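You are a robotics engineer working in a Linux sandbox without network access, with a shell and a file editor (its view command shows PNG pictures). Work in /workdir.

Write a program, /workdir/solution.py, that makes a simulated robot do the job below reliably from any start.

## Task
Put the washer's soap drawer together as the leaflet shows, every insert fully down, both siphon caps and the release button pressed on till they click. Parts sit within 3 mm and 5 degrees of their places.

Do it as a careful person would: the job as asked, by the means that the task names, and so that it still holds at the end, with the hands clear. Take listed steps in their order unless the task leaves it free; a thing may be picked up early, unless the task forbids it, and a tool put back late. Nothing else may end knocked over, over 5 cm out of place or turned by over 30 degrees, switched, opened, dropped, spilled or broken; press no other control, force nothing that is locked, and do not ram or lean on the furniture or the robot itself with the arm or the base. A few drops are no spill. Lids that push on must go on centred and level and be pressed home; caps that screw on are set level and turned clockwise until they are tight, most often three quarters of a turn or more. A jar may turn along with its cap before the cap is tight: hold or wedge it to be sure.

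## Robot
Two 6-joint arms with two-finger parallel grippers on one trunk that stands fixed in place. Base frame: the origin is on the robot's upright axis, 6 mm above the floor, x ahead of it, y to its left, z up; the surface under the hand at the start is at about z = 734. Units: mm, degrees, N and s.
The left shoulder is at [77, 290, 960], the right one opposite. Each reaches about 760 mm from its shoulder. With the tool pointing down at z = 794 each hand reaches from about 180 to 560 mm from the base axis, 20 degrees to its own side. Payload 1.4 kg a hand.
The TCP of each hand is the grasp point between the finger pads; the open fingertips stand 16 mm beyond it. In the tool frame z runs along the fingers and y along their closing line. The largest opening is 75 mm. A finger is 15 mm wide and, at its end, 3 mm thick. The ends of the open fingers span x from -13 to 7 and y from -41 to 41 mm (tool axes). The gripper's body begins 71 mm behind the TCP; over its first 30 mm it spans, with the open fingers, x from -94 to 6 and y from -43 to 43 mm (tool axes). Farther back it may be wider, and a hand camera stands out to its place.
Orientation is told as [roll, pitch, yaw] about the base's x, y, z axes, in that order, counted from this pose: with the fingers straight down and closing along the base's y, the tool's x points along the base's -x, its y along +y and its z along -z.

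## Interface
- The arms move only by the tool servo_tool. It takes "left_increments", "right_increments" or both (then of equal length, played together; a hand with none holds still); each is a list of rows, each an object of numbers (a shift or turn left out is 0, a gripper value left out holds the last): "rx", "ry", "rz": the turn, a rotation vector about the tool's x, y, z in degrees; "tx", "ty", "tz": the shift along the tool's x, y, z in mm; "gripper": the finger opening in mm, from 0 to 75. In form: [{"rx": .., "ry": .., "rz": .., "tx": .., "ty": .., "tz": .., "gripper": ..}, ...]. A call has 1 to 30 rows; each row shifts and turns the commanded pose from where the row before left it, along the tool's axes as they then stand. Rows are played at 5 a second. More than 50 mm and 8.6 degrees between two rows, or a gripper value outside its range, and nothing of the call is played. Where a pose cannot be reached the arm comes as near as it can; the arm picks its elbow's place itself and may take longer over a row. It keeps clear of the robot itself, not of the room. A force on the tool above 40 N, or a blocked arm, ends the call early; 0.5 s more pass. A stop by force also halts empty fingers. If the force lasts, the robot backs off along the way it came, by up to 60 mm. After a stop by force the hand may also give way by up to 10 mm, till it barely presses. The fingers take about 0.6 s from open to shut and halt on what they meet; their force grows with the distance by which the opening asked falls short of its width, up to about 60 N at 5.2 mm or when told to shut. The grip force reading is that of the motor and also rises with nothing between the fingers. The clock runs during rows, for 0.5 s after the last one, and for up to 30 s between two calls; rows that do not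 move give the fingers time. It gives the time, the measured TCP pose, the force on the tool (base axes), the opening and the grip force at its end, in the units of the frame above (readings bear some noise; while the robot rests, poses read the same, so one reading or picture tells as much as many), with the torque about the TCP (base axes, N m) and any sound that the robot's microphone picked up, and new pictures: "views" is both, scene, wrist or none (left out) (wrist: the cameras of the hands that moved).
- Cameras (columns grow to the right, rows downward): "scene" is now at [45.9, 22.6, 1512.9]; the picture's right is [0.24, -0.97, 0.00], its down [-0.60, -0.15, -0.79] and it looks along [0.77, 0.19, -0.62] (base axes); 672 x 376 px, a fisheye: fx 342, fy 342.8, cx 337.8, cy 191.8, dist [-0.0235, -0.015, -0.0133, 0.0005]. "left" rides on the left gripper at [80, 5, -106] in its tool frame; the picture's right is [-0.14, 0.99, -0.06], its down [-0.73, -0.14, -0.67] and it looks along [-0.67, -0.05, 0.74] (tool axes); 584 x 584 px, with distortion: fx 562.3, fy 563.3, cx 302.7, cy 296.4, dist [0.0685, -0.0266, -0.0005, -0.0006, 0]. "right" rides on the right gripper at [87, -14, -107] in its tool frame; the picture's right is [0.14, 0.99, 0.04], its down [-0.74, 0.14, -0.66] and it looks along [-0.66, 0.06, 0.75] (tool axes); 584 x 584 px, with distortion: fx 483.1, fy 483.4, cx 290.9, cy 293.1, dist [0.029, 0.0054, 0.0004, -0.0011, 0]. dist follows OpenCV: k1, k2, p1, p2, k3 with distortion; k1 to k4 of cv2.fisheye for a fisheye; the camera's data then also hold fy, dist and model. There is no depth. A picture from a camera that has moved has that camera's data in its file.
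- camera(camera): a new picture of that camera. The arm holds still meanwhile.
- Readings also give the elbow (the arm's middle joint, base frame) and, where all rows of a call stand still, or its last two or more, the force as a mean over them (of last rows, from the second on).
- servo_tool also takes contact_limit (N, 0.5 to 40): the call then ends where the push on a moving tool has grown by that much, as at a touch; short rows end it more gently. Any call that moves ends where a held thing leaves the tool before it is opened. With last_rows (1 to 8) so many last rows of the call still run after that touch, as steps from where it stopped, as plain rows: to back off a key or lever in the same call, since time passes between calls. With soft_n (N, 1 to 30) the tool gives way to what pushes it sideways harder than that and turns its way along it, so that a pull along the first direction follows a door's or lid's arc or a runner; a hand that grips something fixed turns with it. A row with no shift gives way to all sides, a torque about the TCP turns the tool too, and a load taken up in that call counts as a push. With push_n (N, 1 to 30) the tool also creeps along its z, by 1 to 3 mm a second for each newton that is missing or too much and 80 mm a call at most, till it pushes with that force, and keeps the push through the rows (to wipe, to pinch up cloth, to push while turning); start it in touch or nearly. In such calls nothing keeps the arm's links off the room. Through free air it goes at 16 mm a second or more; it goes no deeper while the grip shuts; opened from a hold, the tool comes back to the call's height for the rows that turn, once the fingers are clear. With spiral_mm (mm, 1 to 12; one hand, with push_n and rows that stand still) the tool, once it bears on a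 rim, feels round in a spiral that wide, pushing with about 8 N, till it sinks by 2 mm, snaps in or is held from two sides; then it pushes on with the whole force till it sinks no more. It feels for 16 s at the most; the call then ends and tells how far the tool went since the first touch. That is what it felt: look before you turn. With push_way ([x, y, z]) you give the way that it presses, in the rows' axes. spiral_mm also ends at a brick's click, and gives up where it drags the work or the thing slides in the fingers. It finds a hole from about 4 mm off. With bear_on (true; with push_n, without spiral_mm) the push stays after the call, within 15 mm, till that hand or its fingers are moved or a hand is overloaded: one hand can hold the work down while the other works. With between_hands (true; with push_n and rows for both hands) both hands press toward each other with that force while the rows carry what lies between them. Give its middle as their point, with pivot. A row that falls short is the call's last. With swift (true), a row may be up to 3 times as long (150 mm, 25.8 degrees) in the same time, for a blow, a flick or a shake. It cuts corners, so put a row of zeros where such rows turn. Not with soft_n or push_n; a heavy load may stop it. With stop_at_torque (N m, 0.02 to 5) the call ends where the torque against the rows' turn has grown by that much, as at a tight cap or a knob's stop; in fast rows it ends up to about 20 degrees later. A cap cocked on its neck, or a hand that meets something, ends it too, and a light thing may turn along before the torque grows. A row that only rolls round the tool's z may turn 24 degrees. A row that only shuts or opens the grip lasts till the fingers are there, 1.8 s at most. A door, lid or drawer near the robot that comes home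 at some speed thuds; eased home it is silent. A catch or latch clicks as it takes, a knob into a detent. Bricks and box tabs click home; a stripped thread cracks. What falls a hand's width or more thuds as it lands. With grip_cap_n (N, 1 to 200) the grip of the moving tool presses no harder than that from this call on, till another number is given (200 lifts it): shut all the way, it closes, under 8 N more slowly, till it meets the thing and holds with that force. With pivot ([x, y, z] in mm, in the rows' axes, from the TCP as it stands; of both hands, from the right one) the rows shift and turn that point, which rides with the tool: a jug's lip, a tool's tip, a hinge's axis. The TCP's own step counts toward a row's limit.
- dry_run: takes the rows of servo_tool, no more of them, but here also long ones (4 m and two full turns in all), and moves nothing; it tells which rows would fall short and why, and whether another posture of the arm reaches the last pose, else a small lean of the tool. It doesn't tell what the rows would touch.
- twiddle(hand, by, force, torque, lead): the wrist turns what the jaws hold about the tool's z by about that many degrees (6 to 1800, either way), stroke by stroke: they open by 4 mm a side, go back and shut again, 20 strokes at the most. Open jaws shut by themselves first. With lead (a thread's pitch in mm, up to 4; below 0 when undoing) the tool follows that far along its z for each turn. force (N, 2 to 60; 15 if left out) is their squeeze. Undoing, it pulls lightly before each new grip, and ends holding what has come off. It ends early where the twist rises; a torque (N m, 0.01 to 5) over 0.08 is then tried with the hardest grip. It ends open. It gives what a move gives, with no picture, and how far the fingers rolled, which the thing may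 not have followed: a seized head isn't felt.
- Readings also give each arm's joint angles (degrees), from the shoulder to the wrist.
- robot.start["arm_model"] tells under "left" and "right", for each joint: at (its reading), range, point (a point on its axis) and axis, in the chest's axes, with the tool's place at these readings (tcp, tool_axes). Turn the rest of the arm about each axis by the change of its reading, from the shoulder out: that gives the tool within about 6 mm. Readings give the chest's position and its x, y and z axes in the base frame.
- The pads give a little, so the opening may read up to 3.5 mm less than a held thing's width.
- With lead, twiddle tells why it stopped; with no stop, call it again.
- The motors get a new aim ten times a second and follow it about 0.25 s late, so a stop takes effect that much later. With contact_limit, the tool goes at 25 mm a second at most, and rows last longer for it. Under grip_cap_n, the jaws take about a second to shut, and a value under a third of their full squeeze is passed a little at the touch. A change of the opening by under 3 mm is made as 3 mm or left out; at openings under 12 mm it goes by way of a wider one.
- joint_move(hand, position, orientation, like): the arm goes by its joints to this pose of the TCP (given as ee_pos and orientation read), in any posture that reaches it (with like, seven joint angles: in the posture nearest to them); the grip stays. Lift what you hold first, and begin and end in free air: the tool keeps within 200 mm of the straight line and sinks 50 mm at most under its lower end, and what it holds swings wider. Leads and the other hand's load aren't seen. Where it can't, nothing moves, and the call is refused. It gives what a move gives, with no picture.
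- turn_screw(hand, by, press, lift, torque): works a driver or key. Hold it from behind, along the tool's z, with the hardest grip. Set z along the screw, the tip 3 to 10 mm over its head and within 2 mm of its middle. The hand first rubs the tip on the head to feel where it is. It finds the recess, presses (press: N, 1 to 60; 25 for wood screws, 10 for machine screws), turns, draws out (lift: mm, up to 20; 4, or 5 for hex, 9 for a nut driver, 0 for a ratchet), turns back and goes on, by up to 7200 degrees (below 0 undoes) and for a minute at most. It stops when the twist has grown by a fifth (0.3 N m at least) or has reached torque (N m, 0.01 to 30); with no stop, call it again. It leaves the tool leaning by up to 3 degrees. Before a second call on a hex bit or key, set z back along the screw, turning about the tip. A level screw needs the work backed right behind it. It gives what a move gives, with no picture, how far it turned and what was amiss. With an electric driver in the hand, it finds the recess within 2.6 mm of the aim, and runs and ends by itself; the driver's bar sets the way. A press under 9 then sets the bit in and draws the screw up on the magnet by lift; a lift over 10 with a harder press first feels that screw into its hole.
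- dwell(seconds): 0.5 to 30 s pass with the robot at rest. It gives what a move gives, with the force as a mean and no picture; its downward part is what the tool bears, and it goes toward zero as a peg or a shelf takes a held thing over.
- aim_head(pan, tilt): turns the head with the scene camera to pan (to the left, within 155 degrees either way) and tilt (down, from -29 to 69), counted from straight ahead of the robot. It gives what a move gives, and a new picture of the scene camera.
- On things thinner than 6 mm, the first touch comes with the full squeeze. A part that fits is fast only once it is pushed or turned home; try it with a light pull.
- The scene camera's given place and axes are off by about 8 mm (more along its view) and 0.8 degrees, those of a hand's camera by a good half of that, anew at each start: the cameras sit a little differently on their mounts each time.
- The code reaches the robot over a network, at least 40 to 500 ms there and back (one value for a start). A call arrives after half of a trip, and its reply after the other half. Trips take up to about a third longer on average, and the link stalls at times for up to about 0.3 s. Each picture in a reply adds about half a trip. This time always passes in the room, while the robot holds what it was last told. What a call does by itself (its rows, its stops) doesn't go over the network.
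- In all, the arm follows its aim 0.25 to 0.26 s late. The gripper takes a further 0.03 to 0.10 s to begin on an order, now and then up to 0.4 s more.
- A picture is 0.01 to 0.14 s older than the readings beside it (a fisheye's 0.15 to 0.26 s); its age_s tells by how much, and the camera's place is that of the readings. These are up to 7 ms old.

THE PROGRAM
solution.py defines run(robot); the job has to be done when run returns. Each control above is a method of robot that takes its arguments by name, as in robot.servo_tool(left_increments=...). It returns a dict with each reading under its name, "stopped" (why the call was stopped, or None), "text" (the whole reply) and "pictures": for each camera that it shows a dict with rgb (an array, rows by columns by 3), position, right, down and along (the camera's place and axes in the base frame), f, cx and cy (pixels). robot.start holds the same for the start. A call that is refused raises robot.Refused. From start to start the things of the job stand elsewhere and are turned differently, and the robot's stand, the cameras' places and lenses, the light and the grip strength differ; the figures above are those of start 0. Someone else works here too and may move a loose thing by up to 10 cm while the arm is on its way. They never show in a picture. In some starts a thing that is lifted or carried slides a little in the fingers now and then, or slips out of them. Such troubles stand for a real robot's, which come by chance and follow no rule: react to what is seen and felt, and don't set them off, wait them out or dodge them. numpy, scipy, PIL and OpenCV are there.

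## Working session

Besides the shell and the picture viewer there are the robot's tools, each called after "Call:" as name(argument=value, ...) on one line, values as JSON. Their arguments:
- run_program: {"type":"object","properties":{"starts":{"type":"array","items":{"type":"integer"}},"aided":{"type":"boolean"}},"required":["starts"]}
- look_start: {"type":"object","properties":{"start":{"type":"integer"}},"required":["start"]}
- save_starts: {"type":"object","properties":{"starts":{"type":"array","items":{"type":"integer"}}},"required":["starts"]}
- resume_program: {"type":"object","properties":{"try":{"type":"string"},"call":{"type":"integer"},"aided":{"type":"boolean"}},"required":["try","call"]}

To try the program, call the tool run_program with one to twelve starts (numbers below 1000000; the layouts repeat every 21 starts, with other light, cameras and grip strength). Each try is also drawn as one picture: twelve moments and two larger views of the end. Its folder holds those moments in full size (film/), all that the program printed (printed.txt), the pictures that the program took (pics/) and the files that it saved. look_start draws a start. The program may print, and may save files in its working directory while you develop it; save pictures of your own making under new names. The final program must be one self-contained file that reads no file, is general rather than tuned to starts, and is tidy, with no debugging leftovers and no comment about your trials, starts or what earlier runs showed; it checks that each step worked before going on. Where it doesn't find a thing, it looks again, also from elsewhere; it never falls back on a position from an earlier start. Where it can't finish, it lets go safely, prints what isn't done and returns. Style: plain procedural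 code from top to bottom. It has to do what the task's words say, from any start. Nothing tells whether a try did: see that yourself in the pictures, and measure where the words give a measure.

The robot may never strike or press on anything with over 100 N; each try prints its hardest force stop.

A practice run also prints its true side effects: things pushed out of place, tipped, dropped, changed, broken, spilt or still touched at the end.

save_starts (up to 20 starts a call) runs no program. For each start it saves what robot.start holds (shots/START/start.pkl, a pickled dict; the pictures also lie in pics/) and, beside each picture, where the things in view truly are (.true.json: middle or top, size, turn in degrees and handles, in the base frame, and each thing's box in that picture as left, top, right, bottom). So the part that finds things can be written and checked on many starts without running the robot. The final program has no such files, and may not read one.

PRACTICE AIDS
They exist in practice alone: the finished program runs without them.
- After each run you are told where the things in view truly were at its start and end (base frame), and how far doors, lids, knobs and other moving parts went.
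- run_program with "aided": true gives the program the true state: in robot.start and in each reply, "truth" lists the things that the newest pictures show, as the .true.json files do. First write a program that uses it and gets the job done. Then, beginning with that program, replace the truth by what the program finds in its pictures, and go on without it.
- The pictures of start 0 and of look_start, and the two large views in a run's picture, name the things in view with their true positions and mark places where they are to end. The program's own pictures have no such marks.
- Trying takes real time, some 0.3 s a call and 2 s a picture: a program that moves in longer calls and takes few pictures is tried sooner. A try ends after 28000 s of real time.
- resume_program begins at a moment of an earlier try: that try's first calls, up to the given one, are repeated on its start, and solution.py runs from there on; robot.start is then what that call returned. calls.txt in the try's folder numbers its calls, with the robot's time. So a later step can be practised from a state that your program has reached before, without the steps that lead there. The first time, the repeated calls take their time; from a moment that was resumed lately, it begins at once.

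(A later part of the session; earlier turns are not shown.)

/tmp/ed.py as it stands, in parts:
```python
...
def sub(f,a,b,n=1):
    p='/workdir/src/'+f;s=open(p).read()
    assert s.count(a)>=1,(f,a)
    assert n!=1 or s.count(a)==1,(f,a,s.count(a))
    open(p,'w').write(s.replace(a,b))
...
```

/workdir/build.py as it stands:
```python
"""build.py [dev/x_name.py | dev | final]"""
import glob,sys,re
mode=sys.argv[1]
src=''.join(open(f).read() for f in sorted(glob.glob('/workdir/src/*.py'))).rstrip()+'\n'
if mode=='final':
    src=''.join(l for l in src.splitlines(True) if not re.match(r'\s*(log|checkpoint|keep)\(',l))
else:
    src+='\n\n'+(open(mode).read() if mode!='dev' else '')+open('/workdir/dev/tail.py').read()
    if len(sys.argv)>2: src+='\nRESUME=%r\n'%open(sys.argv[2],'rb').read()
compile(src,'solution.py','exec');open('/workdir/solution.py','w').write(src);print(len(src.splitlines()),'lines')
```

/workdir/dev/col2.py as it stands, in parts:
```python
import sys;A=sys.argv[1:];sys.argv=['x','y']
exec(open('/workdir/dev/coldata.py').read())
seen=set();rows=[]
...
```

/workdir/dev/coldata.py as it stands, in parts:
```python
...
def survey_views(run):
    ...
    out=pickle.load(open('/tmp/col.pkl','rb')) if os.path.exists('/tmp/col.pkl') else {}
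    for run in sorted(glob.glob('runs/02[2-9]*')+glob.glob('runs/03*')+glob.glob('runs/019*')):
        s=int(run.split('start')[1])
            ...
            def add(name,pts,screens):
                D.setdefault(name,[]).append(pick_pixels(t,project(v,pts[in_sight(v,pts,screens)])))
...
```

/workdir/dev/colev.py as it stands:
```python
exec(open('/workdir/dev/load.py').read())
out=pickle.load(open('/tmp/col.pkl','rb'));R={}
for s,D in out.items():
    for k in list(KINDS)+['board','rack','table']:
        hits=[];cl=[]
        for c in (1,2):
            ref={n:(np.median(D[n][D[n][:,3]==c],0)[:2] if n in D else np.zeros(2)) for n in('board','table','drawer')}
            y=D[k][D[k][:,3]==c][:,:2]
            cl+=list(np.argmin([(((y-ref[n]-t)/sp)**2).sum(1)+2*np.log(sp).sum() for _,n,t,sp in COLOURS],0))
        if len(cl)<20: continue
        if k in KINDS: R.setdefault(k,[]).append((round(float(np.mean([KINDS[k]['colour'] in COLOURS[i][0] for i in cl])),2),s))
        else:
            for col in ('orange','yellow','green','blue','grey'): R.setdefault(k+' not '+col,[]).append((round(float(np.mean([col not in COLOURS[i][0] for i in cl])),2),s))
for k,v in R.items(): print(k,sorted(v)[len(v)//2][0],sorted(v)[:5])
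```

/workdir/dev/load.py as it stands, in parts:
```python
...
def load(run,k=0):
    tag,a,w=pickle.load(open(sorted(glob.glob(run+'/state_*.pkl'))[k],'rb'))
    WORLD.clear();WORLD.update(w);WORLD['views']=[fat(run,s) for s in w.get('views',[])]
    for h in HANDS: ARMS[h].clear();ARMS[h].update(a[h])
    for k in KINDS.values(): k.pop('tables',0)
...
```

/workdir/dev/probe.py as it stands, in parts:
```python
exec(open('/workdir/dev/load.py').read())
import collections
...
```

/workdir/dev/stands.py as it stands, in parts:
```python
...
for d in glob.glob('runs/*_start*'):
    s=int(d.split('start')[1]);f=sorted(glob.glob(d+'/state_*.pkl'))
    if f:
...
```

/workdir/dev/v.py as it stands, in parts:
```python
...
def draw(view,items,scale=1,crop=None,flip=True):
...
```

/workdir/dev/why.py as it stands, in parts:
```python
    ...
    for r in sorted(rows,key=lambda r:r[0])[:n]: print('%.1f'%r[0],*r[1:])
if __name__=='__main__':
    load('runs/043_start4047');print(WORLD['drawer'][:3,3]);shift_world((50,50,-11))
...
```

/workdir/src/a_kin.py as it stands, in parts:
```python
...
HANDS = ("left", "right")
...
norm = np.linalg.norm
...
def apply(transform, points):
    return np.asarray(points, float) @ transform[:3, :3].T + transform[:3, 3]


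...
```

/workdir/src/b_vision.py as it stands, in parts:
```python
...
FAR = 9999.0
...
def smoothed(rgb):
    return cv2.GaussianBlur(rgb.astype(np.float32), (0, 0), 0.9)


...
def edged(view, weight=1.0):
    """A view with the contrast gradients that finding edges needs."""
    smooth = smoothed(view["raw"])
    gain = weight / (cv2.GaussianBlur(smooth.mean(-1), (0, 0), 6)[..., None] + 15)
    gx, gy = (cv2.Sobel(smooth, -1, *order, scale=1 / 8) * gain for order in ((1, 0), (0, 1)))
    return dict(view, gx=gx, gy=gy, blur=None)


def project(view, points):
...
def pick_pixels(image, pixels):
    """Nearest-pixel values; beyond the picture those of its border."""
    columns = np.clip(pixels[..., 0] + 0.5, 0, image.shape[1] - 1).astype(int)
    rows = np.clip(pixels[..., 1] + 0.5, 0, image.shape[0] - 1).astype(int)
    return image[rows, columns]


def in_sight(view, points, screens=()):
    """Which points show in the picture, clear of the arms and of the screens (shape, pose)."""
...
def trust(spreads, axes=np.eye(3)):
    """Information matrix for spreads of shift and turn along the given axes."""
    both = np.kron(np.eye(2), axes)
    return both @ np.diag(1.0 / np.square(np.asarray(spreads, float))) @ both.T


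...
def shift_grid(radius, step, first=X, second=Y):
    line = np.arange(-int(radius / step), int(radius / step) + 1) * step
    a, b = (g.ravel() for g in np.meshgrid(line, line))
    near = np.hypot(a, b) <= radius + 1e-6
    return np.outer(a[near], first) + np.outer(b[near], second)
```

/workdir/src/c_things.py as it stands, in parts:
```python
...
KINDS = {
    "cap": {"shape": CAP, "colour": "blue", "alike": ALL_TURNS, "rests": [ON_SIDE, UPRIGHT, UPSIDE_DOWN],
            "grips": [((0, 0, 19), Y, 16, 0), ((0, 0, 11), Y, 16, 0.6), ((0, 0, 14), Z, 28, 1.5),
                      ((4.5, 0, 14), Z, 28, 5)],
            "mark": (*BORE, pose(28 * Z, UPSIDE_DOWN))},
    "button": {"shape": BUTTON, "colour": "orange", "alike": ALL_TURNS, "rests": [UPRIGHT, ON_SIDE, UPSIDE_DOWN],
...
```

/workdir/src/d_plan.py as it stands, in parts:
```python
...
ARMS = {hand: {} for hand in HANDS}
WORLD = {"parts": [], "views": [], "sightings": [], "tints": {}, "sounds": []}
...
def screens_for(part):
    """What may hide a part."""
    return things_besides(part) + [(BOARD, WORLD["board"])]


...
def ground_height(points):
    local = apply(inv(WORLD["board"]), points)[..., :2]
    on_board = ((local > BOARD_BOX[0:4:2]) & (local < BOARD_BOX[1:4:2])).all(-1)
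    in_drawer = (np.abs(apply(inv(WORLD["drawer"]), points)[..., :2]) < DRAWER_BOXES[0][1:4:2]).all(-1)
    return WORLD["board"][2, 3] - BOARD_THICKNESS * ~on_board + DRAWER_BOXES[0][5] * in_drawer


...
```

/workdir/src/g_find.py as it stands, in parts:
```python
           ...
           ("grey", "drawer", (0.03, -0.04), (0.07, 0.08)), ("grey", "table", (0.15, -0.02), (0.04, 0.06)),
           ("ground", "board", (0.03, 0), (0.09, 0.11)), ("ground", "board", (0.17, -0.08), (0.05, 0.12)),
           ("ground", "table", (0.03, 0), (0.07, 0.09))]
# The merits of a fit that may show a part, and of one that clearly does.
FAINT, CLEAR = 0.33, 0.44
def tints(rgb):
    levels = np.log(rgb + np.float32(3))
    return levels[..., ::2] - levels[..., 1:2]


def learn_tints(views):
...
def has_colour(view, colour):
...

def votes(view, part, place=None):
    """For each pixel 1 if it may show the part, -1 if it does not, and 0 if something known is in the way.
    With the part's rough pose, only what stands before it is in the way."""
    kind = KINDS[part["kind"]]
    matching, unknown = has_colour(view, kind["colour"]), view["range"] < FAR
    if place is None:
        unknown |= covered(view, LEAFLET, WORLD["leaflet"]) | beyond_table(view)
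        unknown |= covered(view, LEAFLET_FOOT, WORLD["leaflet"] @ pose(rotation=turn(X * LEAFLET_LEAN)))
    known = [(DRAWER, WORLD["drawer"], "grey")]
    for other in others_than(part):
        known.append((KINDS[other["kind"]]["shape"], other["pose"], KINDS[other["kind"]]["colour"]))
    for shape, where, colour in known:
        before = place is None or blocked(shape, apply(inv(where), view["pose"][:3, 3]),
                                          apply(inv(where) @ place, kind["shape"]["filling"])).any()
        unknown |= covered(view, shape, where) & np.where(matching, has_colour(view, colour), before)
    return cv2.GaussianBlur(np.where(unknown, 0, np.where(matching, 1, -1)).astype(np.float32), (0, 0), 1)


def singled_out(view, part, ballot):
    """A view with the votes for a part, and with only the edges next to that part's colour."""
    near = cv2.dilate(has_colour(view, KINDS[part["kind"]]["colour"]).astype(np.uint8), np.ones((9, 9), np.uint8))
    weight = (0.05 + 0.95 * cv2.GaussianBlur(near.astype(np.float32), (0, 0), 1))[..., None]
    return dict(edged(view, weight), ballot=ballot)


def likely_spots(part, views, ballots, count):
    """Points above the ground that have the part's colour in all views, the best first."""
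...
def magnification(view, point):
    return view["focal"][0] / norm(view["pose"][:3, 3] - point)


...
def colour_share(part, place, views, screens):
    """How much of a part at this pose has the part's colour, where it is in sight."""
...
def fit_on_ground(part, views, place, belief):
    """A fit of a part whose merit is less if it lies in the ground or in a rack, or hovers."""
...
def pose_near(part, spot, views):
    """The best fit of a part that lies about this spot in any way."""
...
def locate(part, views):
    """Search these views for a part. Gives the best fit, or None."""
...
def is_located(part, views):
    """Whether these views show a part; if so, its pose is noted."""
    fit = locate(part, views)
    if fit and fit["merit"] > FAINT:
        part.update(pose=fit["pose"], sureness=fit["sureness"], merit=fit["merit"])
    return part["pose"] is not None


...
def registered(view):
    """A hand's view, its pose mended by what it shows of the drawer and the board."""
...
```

```bash
cd /workdir && sed -n '/^def smoothed/,/^def project/p;/^def clearness/,/^def nudged/p;/^def edge_maps/,/^def shift_grid/p' src/b_vision.py; ls runs/*/replies.pkl | sed 's/.*start//;s/\/.*//' | sort -un | wc -l; df -h /tmp | tail -1
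```

```text
def smoothed(rgb):
    return cv2.GaussianBlur(rgb.astype(np.float32), (0, 0), 0.9)


def make_view(picture):
    """A picture with its lens, its pose and how far each pixel can see."""
    axes = np.array([picture["right"], picture["down"], picture["along"]], float).T
    return {"pose": pose(picture["position"], Rotation.from_matrix(axes).as_matrix()),
            "focal": np.array([picture["f"], picture.get("fy", picture["f"])]),
            "centre": np.array([picture["cx"], picture["cy"]]),
            "dist": np.array(picture.get("dist", np.zeros(5)), float),
            "fisheye": picture.get("model") == "fisheye",
            "raw": picture["rgb"],
            "rgb": (smoothed(picture["rgb"]) + 0.5).astype(np.uint8),
            "range": np.pad(np.full(np.subtract(picture["rgb"].shape[:2], 6), FAR, np.float32), 3)}


def edged(view, weight=1.0):
    """A view with the contrast gradients that finding edges needs."""
    smooth = smoothed(view["raw"])
    gain = weight / (cv2.GaussianBlur(smooth.mean(-1), (0, 0), 6)[..., None] + 15)
    gx, gy = (cv2.Sobel(smooth, -1, *order, scale=1 / 8) * gain for order in ((1, 0), (0, 1)))
    return dict(view, gx=gx, gy=gy, blur=None)


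def project(view, points):
def clearness(across, along):
    """How clearly the gradients across and along a line show it as an edge, from 0 to 1."""
    clear = np.maximum(across - 0.8 * along - 0.002, 0)
    return clear / (clear + 0.012)


def edge_strength(gx, gy, nx, ny):
    return clearness(np.sqrt(((gx * nx + gy * ny) ** 2).mean(-1)), np.sqrt(((gx * ny - gy * nx) ** 2).mean(-1)))


def match_edges(view, shape, place, reach, screens):
    """For each visible edge point, the best picture edge within reach (pixels) across it."""
    own, tangents = outline(shape, apply(inv(place), view["pose"][:3, 3]))
    points = apply(place, own)
    pixels, normals, broad = edge_normals(view, points, tangents @ place[:3, :3].T)
    keep = broad & in_sight(view, points, screens)
    own, pixels, normals = own[keep], pixels[keep], normals[keep]
    if not len(own):
        return own, pixels, normals, np.zeros(0), np.zeros(0)
    steps = np.arange(-np.ceil(2 * reach) - 2, np.ceil(2 * reach) + 3)
    grid = (pixels[:, None] + steps[:, None] * normals[:, None]).astype(np.float32)
    aside = (1.5 * normals[:, None, ::-1] * (1, -1)).astype(np.float32)
    gx, gy = (sum(cv2.remap(view[g], grid + s * aside, None, cv2.INTER_LINEAR) for s in (-1, 0, 1)) / 3
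              for g in ("gx", "gy"))
    profile = edge_strength(gx, gy, normals[:, None, :1], normals[:, None, 1:])
    before, here, after = profile[:, :-2], profile[:, 1:-1], profile[:, 2:]
    merit = here * ((here >= before) & (here > after)) * np.exp(-0.5 * (steps[1:-1] / reach) ** 2)
    best = np.arange(len(own)), merit.argmax(1)
    bend = np.minimum(before[best] - 2 * here[best] + after[best], -1e-6)
    offset = steps[1:-1][best[1]] + np.clip(0.5 * (before[best] - after[best]) / bend, -0.5, 0.5)
    return own, pixels + offset[:, None] * normals, normals, here[best] * (merit[best] > 0.02), offset


def nudged(place, step, pivot):
def edge_maps(view, blur):
    """Edge strength for eight directions, smeared over about so many pixels, above the local average."""
    if view["blur"] != blur:
        gx, gy, free = view["gx"], view["gy"], view["range"] == FAR
        xx, xy, yy = (cv2.transform(product, np.full((1, 3), 1 / 3)) for product in (gx * gx, gx * gy, gy * gy))
        across = [np.sqrt(np.abs(c * c * xx + 2 * c * s * xy + s * s * yy))
                  for c, s in (turn(Z * 22.5 * i)[:2, 0].tolist() for i in range(8))]
        spot, maps = cv2.getStructuringElement(cv2.MORPH_ELLIPSE, (2 * (blur // 2) + 1,) * 2), []
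        for i in range(8):
            wide = cv2.GaussianBlur(cv2.dilate(clearness(across[i], across[i - 4]) * free, spot), (0, 0), 0.5 * blur)
            maps.append((120 * (wide - 0.5 * cv2.blur(wide, (41, 41))) * free).astype(np.int8))
        view.update(blur=blur, maps=np.stack(maps, -1))
    return view["maps"]


def score_shifts(view, shape, place, shifts, blur, most=150):
    """How well a shape's edges agree with a picture for each of many shifts of its pose."""
    own, tangents = outline(shape, apply(inv(place), view["pose"][:3, 3]))
    some = np.linspace(0, len(own) - 1, min(most, len(own))).astype(int)
    points = apply(place, own[some])
    _, normals, broad = edge_normals(view, points, tangents[some] @ place[:3, :3].T)
    bins = np.round(np.arctan2(normals[broad, 1], normals[broad, 0]) * 8 / np.pi).astype(int) % 8
    maps, sums = edge_maps(view, blur), []
    for batch in batches(shifts, 200):
        pixels = project(view, points[broad] + batch[:, None])
        pixels = np.clip(pixels + 0.5, 0, (maps.shape[1] - 1, maps.shape[0] - 1)).astype(int)
        sums.append(maps[pixels[..., 1], pixels[..., 0], bins].sum(1))
    return np.concatenate(sums) / (120 * max(len(bins), 1))


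def shift_grid(radius, step, first=X, second=Y):
144
/dev/vda        252G   12G   70G  15% /
```

```bash
cd /workdir && mkdir -p /tmp/sv && cat > dev/svcache.py <<'E'
import sys
K=int(sys.argv[1])
exec(open('/workdir/dev/coldata.py').read())
VERB=0;seen=set()
for run in sorted(glob.glob('runs/02[2-9]*')+glob.glob('runs/0[34]*')+glob.glob('runs/019*'),reverse=True):
    s=int(run.split('start')[1]);st=sorted(glob.glob(run+'/state_*.pkl'))
    if s in seen or not os.path.exists(run+'/replies.pkl') or not st or not 25<=int(st[0][-8:-4])<=60: continue
    if 'resume' in open(run+'/printed.txt').read()[:300]: continue
    if s%2!=K: continue
    try:
        views=survey_views(run);assert len(WORLD['parts'])==8 and len(views)==13
        learn_tints(views);views=[registered(v) if v['camera'] in HANDS else v for v in views]
    except Exception as e: print(run,repr(e)[:60]);continue
    seen.add(s)
    for v in views:
        for k in ('rgb','colours','gx','gy','maps'): v.pop(k,0)
        v['range']=v['range'].astype(np.int16)
    pickle.dump((run,views,{k:x for k,x in WORLD.items() if k!='views'},dict(ARMS)),open(f'/tmp/sv/{s}.pkl','wb'))
E
(timeout 560 python dev/svcache.py 0 & timeout 560 python dev/svcache.py 1; wait) 2>&1 | tail; ls /tmp/sv | wc -l; ls /tmp/sv/2031.pkl
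```

```text
runs/023_start19 KeyError('tints')
runs/023_start17 KeyError('tints')
runs/023_start15 KeyError('tints')
runs/022_start3 KeyError('tints')
runs/022_start13 KeyError('tints')
runs/022_start11 KeyError('tints')
runs/022_start1 KeyError('tints')
runs/019_start9 KeyError('tints')
runs/019_start7 KeyError('tints')
runs/019_start5 KeyError('tints')
64
/tmp/sv/2031.pkl
```

```bash
cd /workdir && sed -i "s/learn_tints(views);/WORLD['tints']={};learn_tints(views);/; s/if s%2!=K: continue/if s%2!=K or os.path.exists(f'\/tmp\/sv\/{s}.pkl'): continue/" dev/svcache.py; (timeout 560 python dev/svcache.py 0 & timeout 560 python dev/svcache.py 1; wait) 2>&1 | tail; ls /tmp/sv | wc -l
cat > dev/spots.py <<'E'
"""spots.py K variant...: rank of the true part among the likely spots"""
exec(open('/workdir/dev/load.py').read())
VERB=0
def cached(f):
    run,views,w,a=pickle.load(open(f,'rb'));WORLD.clear();WORLD.update(w);ARMS.update(a)
    for v in views: v['rgb']=(smoothed(v['raw'])+.5).astype(np.uint8);v['range']=v['range'].astype(np.float32)
    return views
def ranks(views):
    parts=WORLD['parts'];out=[]
    for i,p in enumerate(parts):
        q={'kind':p['kind'],'pose':None};WORLD['parts']=parts[:i]+[q];S=KINDS[p['kind']]['shape'];c=apply(p['pose'],S['middle'])
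        B=[votes(v,q) for v in views];r=[]
        for n in (13,1):
            d=[norm((s-c)[:2])<10+norm(S['size'])/6 for s in likely_spots(q,views[:n],B[:n],9)]
            r.append(d.index(True) if any(d) else 9)
        out.append(r)
    WORLD['parts']=parts
    return np.array(out)
if __name__=='__main__':
    K=int(sys.argv[1]);R={}
    if len(sys.argv)>3: exec(open(sys.argv[3]).read())
    for f in sorted(glob.glob('/tmp/sv/*.pkl'))[K::2]:
        R[int(f[8:-4])]=ranks(cached(f)),[p['kind'] for p in WORLD['parts']]
    pickle.dump(R,open(f'/tmp/ranks_{sys.argv[2]}_{K}.pkl','wb'))
E
cat > dev/spots.sh <<'E'
python dev/spots.py 0 "$@" & python dev/spots.py 1 "$@"; wait
python - <<P
import pickle,numpy as np
R={};[R.update(pickle.load(open(f'/tmp/ranks_$1_{k}.pkl','rb'))) for k in (0,1)]
print(len(R),'survey misses',[(s,k[:3],int(r[0])) for s,(A,ks) in sorted(R.items()) for r,k in zip(A,ks) if r[0]>(k=='cap')])
from collections import Counter
print('head rank>2',dict(Counter(k for s,(A,ks) in R.items() for r,k in zip(A,ks) if r[1]>2)),'head rank>0',dict(Counter(k for s,(A,ks) in R.items() for r,k in zip(A,ks) if r[1]>(k=='cap'))))
P
E
```

```text
118
```

```bash
cd /workdir && time bash dev/spots.sh old
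```

```text
118 survey misses [(8, 'div', 4), (16, 'but', 1), (251, 'pan', 1), (1021, 'div', 1), (2031, 'pan', 7), (2031, 'div', 8), (3016, 'div', 2)]
head rank>2 {'divider': 38, 'button': 3, 'gate': 3, 'grille': 1, 'strainer': 1, 'cap': 1, 'panel': 3} head rank>0 {'divider': 55, 'button': 4, 'panel': 7, 'cap': 2, 'gate': 4, 'grille': 1, 'strainer': 1}
real	2m5.095s
user	3m59.609s
sys	0m7.316s
```

```bash
cd /workdir && cat > /tmp/v1.py <<'E'
def open_ground(view):
    """The pixels that no edge parts from the ground, whatever tint the light gives them."""
    if "open" not in view:
        gradients = edged(view)
        steep = np.hypot(gradients["gx"], gradients["gy"]).max(-1) > THR
        patches = cv2.connectedComponents(1 - cv2.dilate(steep.astype(np.uint8), np.ones((2, 2), np.uint8)), connectivity=4)[1]
        share = np.bincount(patches.ravel(), has_colour(view, "ground").ravel()) / np.bincount(patches.ravel())
        view["open"] = (share[patches] > 0.25) & (patches > 0)
    return view["open"]
THR=float(os.environ.get('THR',0.025))
_votes=votes
def votes(view,part,place=None):
    b=_votes(view,part,place)
    return np.where(open_ground(view),np.minimum(b,0.25),b)
E
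cat > /tmp/t3.py <<'E'
__name__='x'
exec(open('/workdir/dev/spots.py').read());exec(open('/tmp/v1.py').read())
rows=[]
for s in sys.argv[1:]:
    V=cached(f'/tmp/sv/{s}.pkl');t=[]
    for i in (0,3,4,5):
        v=V[i];r=v['rgb'][...,::-1].astype(float);im=np.clip(r*80/r.mean(),0,255).astype(np.uint8)
        g=has_colour(v,'grey');o=open_ground(v)
        im[g&o]=(255,0,255);im[g&~o]=(255,255,255);im[~g&~o]//=3
        f=(lambda a:a[40:376,150:486]) if v['fisheye'] else (lambda a:a[::-1,::-1])
        t.append(cv2.resize(f(im).copy(),(400,400)))
    rows.append(np.hstack(t))
cv2.imwrite('/tmp/m.png',np.vstack(rows))
E
python /tmp/t3.py 2031 8 3016
```

```text
(no output)
```

View /tmp/m.png

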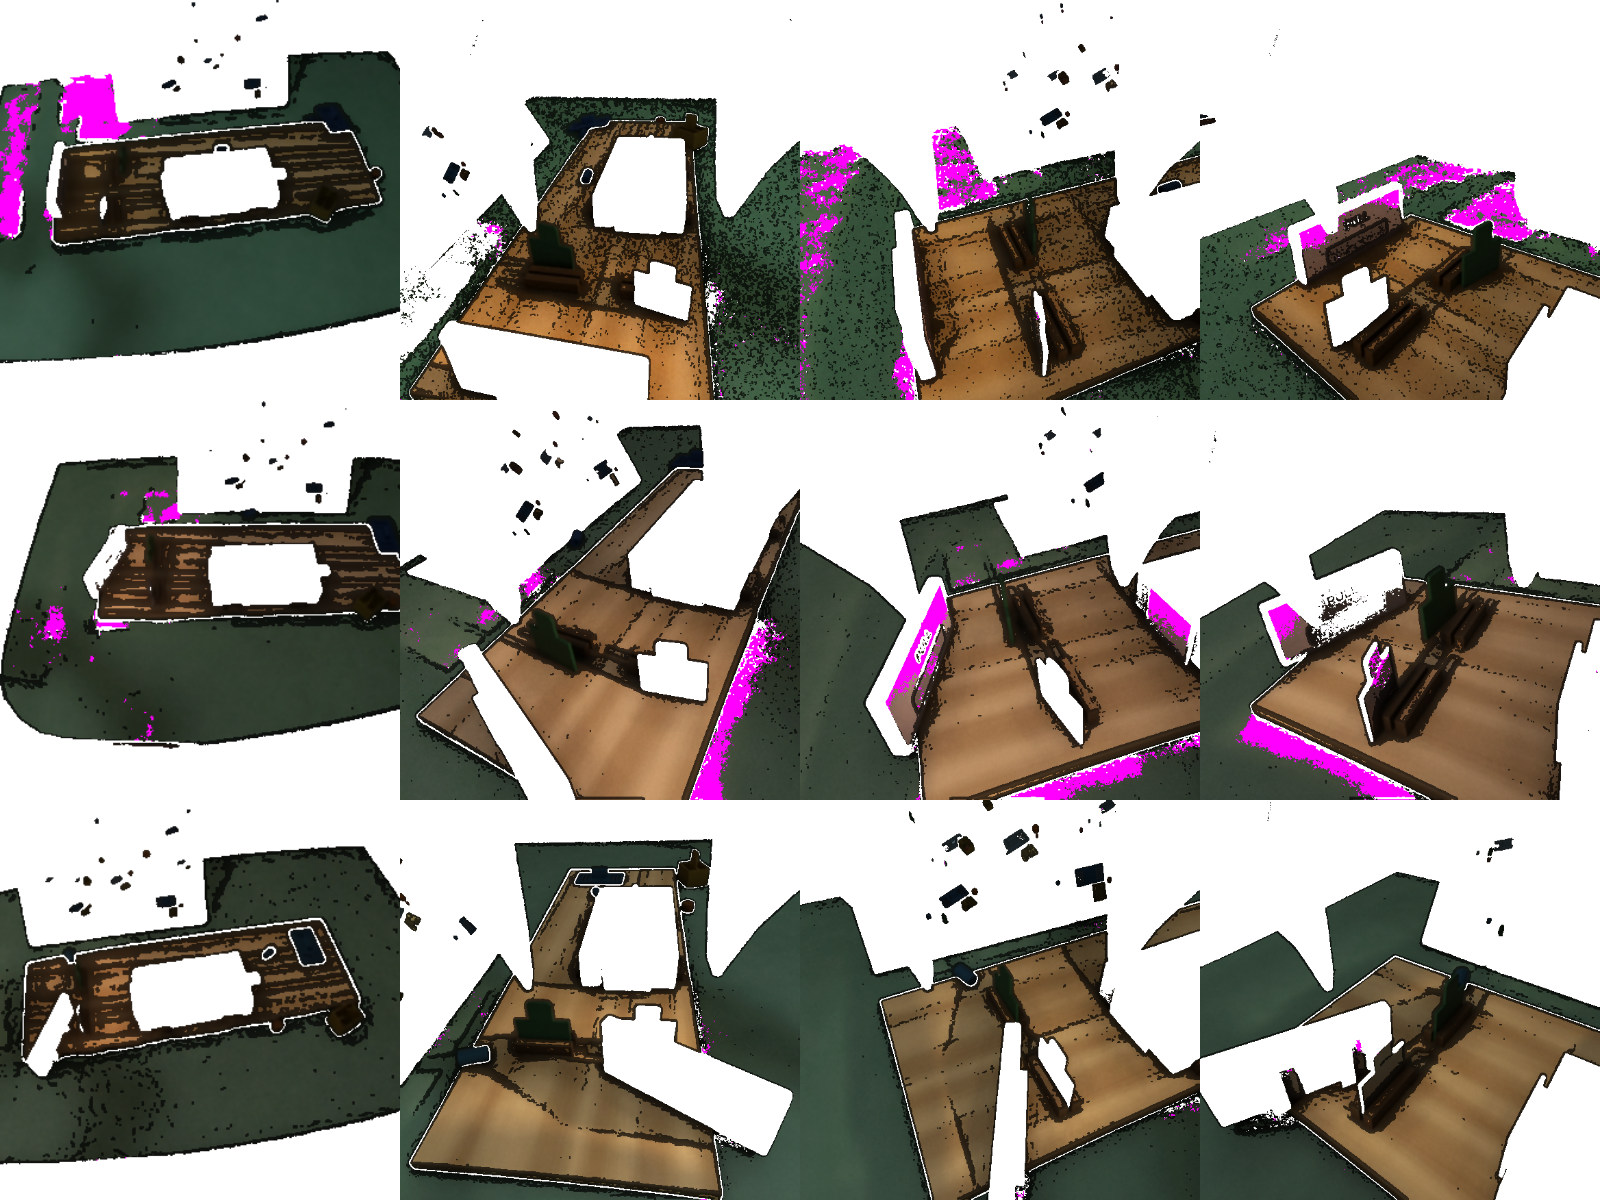

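```bash
cd /workdir && sed -i 's/has_colour(view, "ground").ravel()/(has_colour(view, "ground")\&(view["colours"]==10)).ravel()/; s/> 0.25) &/> 0.15) \&/' /tmp/v1.py && THR=0.03 bash dev/spots.sh a /tmp/v1.py; THR=0.045 bash dev/spots.sh b /tmp/v1.py
```

```text
118 survey misses [(16, 'but', 1), (251, 'pan', 1), (1021, 'div', 1), (3016, 'div', 2)]
head rank>2 {'divider': 35, 'button': 3, 'gate': 3, 'grille': 1, 'strainer': 1, 'cap': 1} head rank>0 {'divider': 51, 'button': 4, 'cap': 2, 'gate': 4, 'grille': 1, 'strainer': 1, 'panel': 3}
118 survey misses [(16, 'but', 1), (1021, 'div', 1), (3016, 'div', 2)]
head rank>2 {'divider': 35, 'button': 3, 'gate': 3, 'grille': 1, 'strainer': 1, 'panel': 1, 'cap': 1} head rank>0 {'divider': 49, 'button': 4, 'cap': 2, 'gate': 4, 'grille': 1, 'strainer': 1, 'panel': 2}
```

```bash
cd /workdir && cp -r src /tmp/src_bak16 && cat dev/ed.py && python - <<'E'
p='/workdir/src/g_find.py';s=open(p).read()
s=s.replace('''("ground", "table", (0.03, 0), (0.07, 0.09))]''','''("table ground", "table", (0.03, 0), (0.07, 0.09))]''')
s=s.replace('''def votes(view, part, place=None):''','''def bare_table(view):
    """The pixels that no edge parts from the table, whatever tint the light gives them."""
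    if "bare" not in view:
        slopes = edged(view)
        smooth = (np.hypot(slopes["gx"], slopes["gy"]).max(-1) < 0.04).astype(np.uint8)
        patches = cv2.connectedComponents(cv2.erode(smooth, np.ones((2, 2), np.uint8)), connectivity=4)[1]
        shares = np.bincount(patches.ravel(), has_colour(view, "table").ravel()) / (np.bincount(patches.ravel()) + 1)
        view["bare"] = (shares[patches] > 0.15) & (patches > 0)
    return view["bare"]


def votes(view, part, place=None):''')
s=s.replace('''    matching, unknown = has_colour(view, kind["colour"]), view["range"] < FAR
    if place is None:
''','''    matching, unknown, weight = has_colour(view, kind["colour"]), view["range"] < FAR, 1
    if place is None:
        weight = np.where(bare_table(view), 0.25, 1)
''')
s=s.replace("np.where(unknown, 0, np.where(matching, 1, -1))","np.where(unknown, 0, np.where(matching, weight, -1))")
s=s.replace('''"""For each pixel 1 if it may show''','''"""For each pixel up to 1 if it may show''')
open(p,'w').write(s)
E
cat > dev/findall.py <<'E'
"""findall.py K: the whole finder on the cached surveys"""
__name__='x'
exec(open('/workdir/dev/spots.py').read())
for f in sorted(glob.glob('/tmp/sv/*.pkl'))[int(sys.argv[1])::2]:
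    V=cached(f);old=WORLD['parts'];WORLD['parts']=[];bad=[]
    for kind in ("grille", "strainer", "gate", "panel", "divider", "cap", "cap", "button"):
        p={"kind":kind,"pose":None};WORLD['parts'].append(p);m=KINDS[kind]['shape']['middle']
        if not is_located(p,V): bad.append((kind,'none'));p['pose']=[o for o in old if o['kind']==kind][-1]['pose'];continue
        e=min(norm(apply(p['pose'],m)-apply(o['pose'],m)) for o in old if o['kind']==kind)
        if e>6 or p['merit']<CLEAR: bad.append((kind,round(e),round(float(p['merit']),2)))
    print(f[8:-4],bad,flush=True)
E
nohup python dev/findall.py 0 > /tmp/fa0.txt 2>&1 &
cd /workdir; nohup python dev/findall.py 1 > /tmp/fa1.txt 2>&1 &
sleep 560; cat /tmp/fa?.txt | wc -l; grep -hv "\[\]" /tmp/fa?.txt
```

```text
import re
def sub(f,a,b,n=1):
    p='/workdir/src/'+f;s=open(p).read()
    assert s.count(a)>=1,(f,a)
    assert n!=1 or s.count(a)==1,(f,a,s.count(a))
    open(p,'w').write(s.replace(a,b))
def func(f,name,text):
    p='/workdir/src/'+f;s=open(p).read()
    m=re.search(r'^def '+name+r'\(.*?(?=^\S|\Z)',s,re.S|re.M);assert m,name
    open(p,'w').write(s[:m.start()]+(text.strip('\n')+'\n\n\n' if text.strip() else '')+s[m.end():])
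110
1022 [('panel', 7, 0.71)]
13 [('divider', 32, 0.35)]
3016 [('divider', 1, 0.4)]
10 [('strainer', 0, 0.43)]
16 [('button', 528, 0.55)]
2031 [('panel', 'none')]
4037 [('strainer', 7, 0.41)]
```

```bash
cd /workdir && sleep 45; cat /tmp/fa?.txt | wc -l; grep -hv "\[\]" /tmp/fa?.txt; cat > dev/find1.py <<'E'
"""find1.py start kind i j k l"""
__name__='x'
exec(open('/workdir/dev/spots.py').read())
rows=[]
for a in sys.argv[1:]:
    s,kind,*idx=a.split(',');V=cached(f'/tmp/sv/{s}.pkl');old=WORLD['parts'];i=[p['kind'] for p in old].index(kind)
    p={"kind":kind,"pose":None};WORLD['parts']=old[:i]+[p];VERB=1;S=KINDS[kind]['shape']
    print(s,'old',apply(old[i]['pose'],S['middle']),old[i].get('merit'));fit=locate(p,V)
    items=[(S,old[i]['pose'])]+([(S,fit['pose'])] if fit else [])
    rows.append(np.hstack([cv2.resize(draw(V[int(k)],items)[...,::-1],(400,400)) for k in idx]))
cv2.imwrite('/tmp/m.png',np.vstack(rows))
E
python dev/find1.py 2031,panel,3,4,5,8 13,divider,3,4,5,7 16,button,3,4,5,11 | grep -v "end "
```

```text
118
1022 [('panel', 7, 0.71)]
13 [('divider', 32, 0.35)]
3016 [('divider', 1, 0.4)]
8417 [('panel', 4, 0.39)]
10 [('strainer', 0, 0.43)]
16 [('button', 528, 0.55)]
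2031 [('panel', 'none')]
4037 [('strainer', 7, 0.41)]
2031 old [548.6 241.9 784.6] 0.7327551571006011
   spot panel [515.  240.  751.3] [4 5 7] 0.24 0.44
   spot panel [595.  240.  751.3] [4 5 3] 0.32 0.39
   spot panel [475.  140.  751.3] [5 4 3] 0.05 0.11
   spot panel [445.  210.  751.3] [5 3 4] 0.07 0.12
   spot panel [725.  155.  739.3] [3 5 4] 0.29 0.29
13 old [458.1 156.1 798. ] None
   spot divider [460.  160.  765.4] [5 4 0] 0.35 0.41
   spot divider [ 625.  -345.   765.4] [10 12 11] 0.01 0.15
   spot divider [ 545.  -335.   765.4] [10 12 11] 0.04 0.41
   spot divider [470.   60.  765.4] [2 1 4] 0.26 0.26
   spot divider [ 565.  -375.   765.4] [12 10 11] 0.01 0.25
16 old [430.7 183.5 756.4] None
   spot button [ 390.  -350.   749.1] [12 11  2] 0.55 0.66
```

View /tmp/m.png

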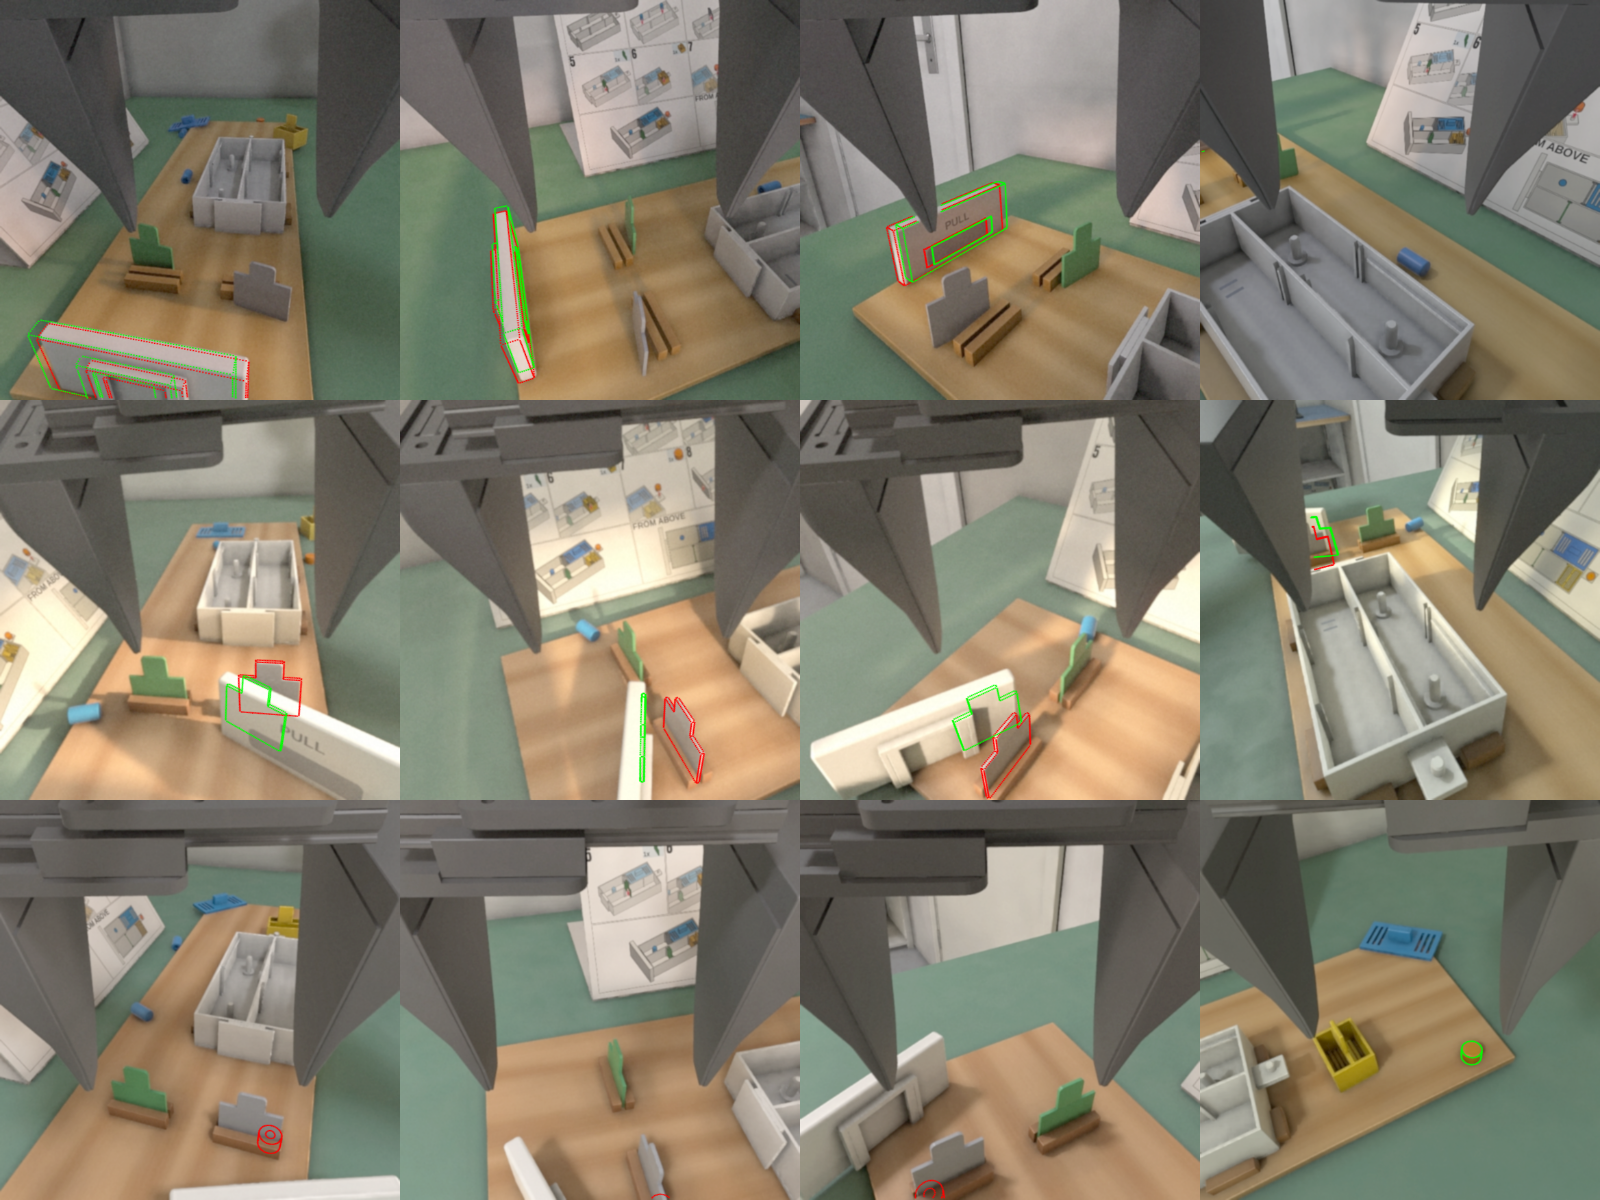

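```bash
cd /workdir && cat > /tmp/t4.py <<'E'
__name__='x'
exec(open('/workdir/dev/spots.py').read())
for a in sys.argv[1:]:
    s,kind=a.split(',');V=cached(f'/tmp/sv/{s}.pkl');old=WORLD['parts'];i=[p['kind'] for p in old].index(kind)
    p={"kind":kind,"pose":None};WORLD['parts']=old[:i]+[p];S=KINDS[kind]['shape'];spot=apply(old[i]['pose'],S['middle']);spot[2]=ground_height(spot)
    near = spot + shift_grid(20, 10) + 15 * Z
    sharp=[in_sight(v,near,screens_for(p)).mean()**2*magnification(v,spot) for v in V];some=np.argsort(sharp)[::-1][:3]
    W=[singled_out(V[k],p,votes(V[k],p)) for k in some]
    f=pose_near(p,spot,W);g=fit_on_ground(p,W,old[i]['pose'],trust([5,5,1,.3,.3,8]))
    print(a,some,'recentred %.2f %.2f'%(f['merit'],f['score']),apply(f['pose'],S['middle'])-apply(old[i]['pose'],S['middle']),'true %.2f %.2f'%(g['merit'],g['score']),['%.2f'%colour_share(p,g['pose'],[w],screens_for(p)) for w in W])
    for w in W:
        P=apply(g['pose'],S['filling']);t=pick_pixels(tints(w['rgb']),project(w,P[in_sight(w,P,screens_for(p))]));d=WORLD['tints'][w['camera'],'drawer']
        print('    ',(100*(np.percentile(t,[15,50,85],axis=0)-d)).round().astype(int).T.tolist(),(100*(WORLD['tints'][w['camera'],'board']-d)).round())
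E
python /tmp/t4.py 2031,panel 13,divider 3016,divider 8417,panel 8,divider 1020,divider 1021,divider
```

```text
2031,panel [4 5 7] recentred 0.24 0.43 [ 0.8 -1.9 -0.3] true 0.24 0.43 ['0.80', '0.31', '0.25']
     [[9, 11, 28], [-19, -6, -4]] [ 28. -54.]
     [[21, 27, 32], [-22, -19, -15]] [ 28. -54.]
     [[19, 24, 28], [-25, -21, -19]] [ 23. -55.]
13,divider [5 4 0] recentred 0.39 0.63 [ 0.1 -0.  -0.2] true 0.40 0.63 ['0.35', '0.93', '0.37']
     [[4, 17, 22], [-24, -18, -2]] [ 27. -31.]
     [[3, 7, 9], [-7, -4, 0]] [ 27. -31.]
     [[13, 20, 28], [-32, -17, -8]] [ 26. -33.]
3016,divider [5 4 6] recentred 0.40 0.73 [-0.3  0.3  0.3] true 0.39 0.73 ['0.17', '0.98', '0.24']
     [[11, 18, 23], [-32, -24, -18]] [ 23. -34.]
     [[2, 7, 11], [-11, -8, -2]] [ 23. -34.]
     [[11, 15, 18], [-25, -21, -16]] [ 23. -37.]
8417,panel [1 7 6] recentred 0.46 0.46 [-0.4  0.   0.3] true 0.45 0.45 ['0.95', '0.96', '0.98']
     [[1, 4, 8], [-17, -12, -8]] [ 26. -25.]
     [[-1, 2, 6], [-15, -7, 3]] [ 21. -24.]
     [[-2, 1, 3], [-5, -2, 3]] [ 21. -24.]
8,divider [5 4 3] recentred 0.61 0.67 [ 0. -0. -0.] true 0.61 0.67 ['0.36', '0.95', '0.95']
     [[11, 19, 33], [-29, -16, -11]] [ 20. -37.]
     [[9, 14, 15], [-11, -9, -7]] [ 20. -37.]
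     [[8, 11, 12], [-7, -6, -5]] [ 20. -37.]
1020,divider [5 3 4] recentred 0.56 0.67 [ 0.1 -0.1 -0.1] true 0.56 0.67 ['0.21', '0.95', '0.95']
     [[10, 17, 21], [-34, -27, -13]] [ 29. -36.]
     [[3, 4, 8], [-8, -6, -4]] [ 29. -36.]
     [[5, 6, 11], [-13, -9, -7]] [ 29. -36.]
1021,divider [ 5  4 12] recentred 0.65 0.76 [ 0.2 -0.  -0.3] true 0.65 0.76 ['0.37', '0.98', '0.88']
     [[5, 16, 23], [-22, -17, -3]] [ 16. -39.]
     [[3, 8, 11], [-8, -4, 1]] [ 16. -39.]
     [[8, 10, 13], [-16, -13, -9]] [ 15. -44.]
```

```bash
cd /workdir && python - <<'E'
exec(open('dev/ed.py').read())
sub('g_find.py','''           ("ground", "board", (0.03, 0), (0.09, 0.11)), ("ground", "board", (0.17, -0.08), (0.05, 0.12)),
           ("table ground", "table", (0.03, 0), (0.07, 0.09))]''','''           ("grey", "board", (0, 0.3), (0.07, 0.06)), ("table ground", "table", (0.03, 0), (0.07, 0.09)),
           ("ground", "board", (0.03, 0), (0.09, 0.11)), ("ground", "board", (0.17, -0.08), (0.05, 0.12))]''')
E
python dev/colev.py | grep "grey\|^divider\|^panel\|^button\|^strainer"; python /tmp/t4.py 2031,panel 13,divider 3016,divider 8,divider 1020,divider 1021,divider | grep -v "^  "
nohup python dev/findall.py 0 > /tmp/fa0.txt 2>&1 &
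cd /workdir; nohup python dev/findall.py 1 > /tmp/fa1.txt 2>&1 &
sleep 520
```

```text
button 0.98 [(0.54, 1010), (0.59, 269), (0.69, 10), (0.71, 267), (0.75, 4027)]
divider 0.98 [(0.53, 1020), (0.7, 13), (0.83, 8), (0.84, 269), (0.85, 239)]
strainer 0.98 [(0.85, 1024), (0.87, 12), (0.87, 1020), (0.89, 1021), (0.9, 3012)]
panel 1.0 [(0.81, 251), (0.83, 18), (0.93, 4016), (0.95, 5), (0.97, 272)]
board not grey 0.99 [(0.96, 13), (0.97, 248), (0.97, 1024), (0.97, 2036), (0.97, 3014)]
rack not grey 0.99 [(0.94, 3), (0.95, 4011), (0.96, 6), (0.96, 227), (0.96, 2024)]
table not grey 0.99 [(0.95, 5), (0.95, 13), (0.95, 230), (0.95, 1024), (0.95, 3015)]
2031,panel [4 5 7] recentred 0.72 0.72 [ 0.4 -2.2 -0.1] true 0.72 0.72 ['0.92', '0.95', '0.95']
13,divider [5 4 0] recentred 0.45 0.67 [ 0.1 -0.  -0.2] true 0.45 0.67 ['0.35', '0.93', '0.46']
3016,divider [5 4 6] recentred 0.40 0.73 [-0.3  0.3  0.3] true 0.40 0.73 ['0.17', '0.98', '0.26']
8,divider [5 4 3] recentred 0.68 0.68 [-0. -0. -0.] true 0.68 0.68 ['0.71', '0.97', '0.95']
1020,divider [5 3 4] recentred 0.56 0.67 [ 0.1 -0.1 -0.2] true 0.56 0.67 ['0.21', '0.95', '0.95']
1021,divider [ 5  4 12] recentred 0.76 0.76 [ 0.2 -0.  -0.3] true 0.76 0.76 ['0.80', '0.98', '0.93']
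```

```bash
sleep 100; cat /tmp/fa?.txt | wc -l; grep -hv "\[\]" /tmp/fa?.txt
```

```text
118
1022 [('panel', 7, 0.71)]
3016 [('divider', 1, 0.4)]
8417 [('panel', 4, 0.39)]
10 [('strainer', 0, 0.43)]
16 [('button', 528, 0.55)]
4037 [('strainer', 7, 0.41)]
```

```bash
cd /workdir && python build.py final && python dev/unused.py; awk 'length>120' solution.py | wc -l; cp solution.py final_050.py; cp -r src /tmp/src_bak17; diff final_048.py solution.py
```

```text
2255 lines
unused global run
0
1407,1408c1407,1408
<            ("ground", "board", (0.03, 0), (0.09, 0.11)), ("ground", "board", (0.17, -0.08), (0.05, 0.12)),
<            ("ground", "table", (0.03, 0), (0.07, 0.09))]
---
>            ("grey", "board", (0, 0.3), (0.07, 0.06)), ("table ground", "table", (0.03, 0), (0.07, 0.09)),
>            ("ground", "board", (0.03, 0), (0.09, 0.11)), ("ground", "board", (0.17, -0.08), (0.05, 0.12))]
1454a1455,1465
> def bare_table(view):
>     """The pixels that no edge parts from the table, whatever tint the light gives them."""
>     if "bare" not in view:
>         slopes = edged(view)
>         smooth = (np.hypot(slopes["gx"], slopes["gy"]).max(-1) < 0.04).astype(np.uint8)
>         patches = cv2.connectedComponents(cv2.erode(smooth, np.ones((2, 2), np.uint8)), connectivity=4)[1]
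>         shares = np.bincount(patches.ravel(), has_colour(view, "table").ravel()) / (np.bincount(patches.ravel()) + 1)
>         view["bare"] = (shares[patches] > 0.15) & (patches > 0)
>     return view["bare"]
> 
> 
1456c1467
<     """For each pixel 1 if it may show the part, -1 if it does not, and 0 if something known is in the way.
---
>     """For each pixel up to 1 if it may show the part, -1 if it does not, and 0 if something known is in the way.
1459c1470
<     matching, unknown = has_colour(view, kind["colour"]), view["range"] < FAR
---
>     matching, unknown, weight = has_colour(view, kind["colour"]), view["range"] < FAR, 1
1460a1472
>         weight = np.where(bare_table(view), 0.25, 1)
1470c1482
<     return cv2.GaussianBlur(np.where(unknown, 0, np.where(matching, 1, -1)).astype(np.float32), (0, 0), 1)
---
>     return cv2.GaussianBlur(np.where(unknown, 0, np.where(matching, weight, -1)).astype(np.float32), (0, 0), 1)
```

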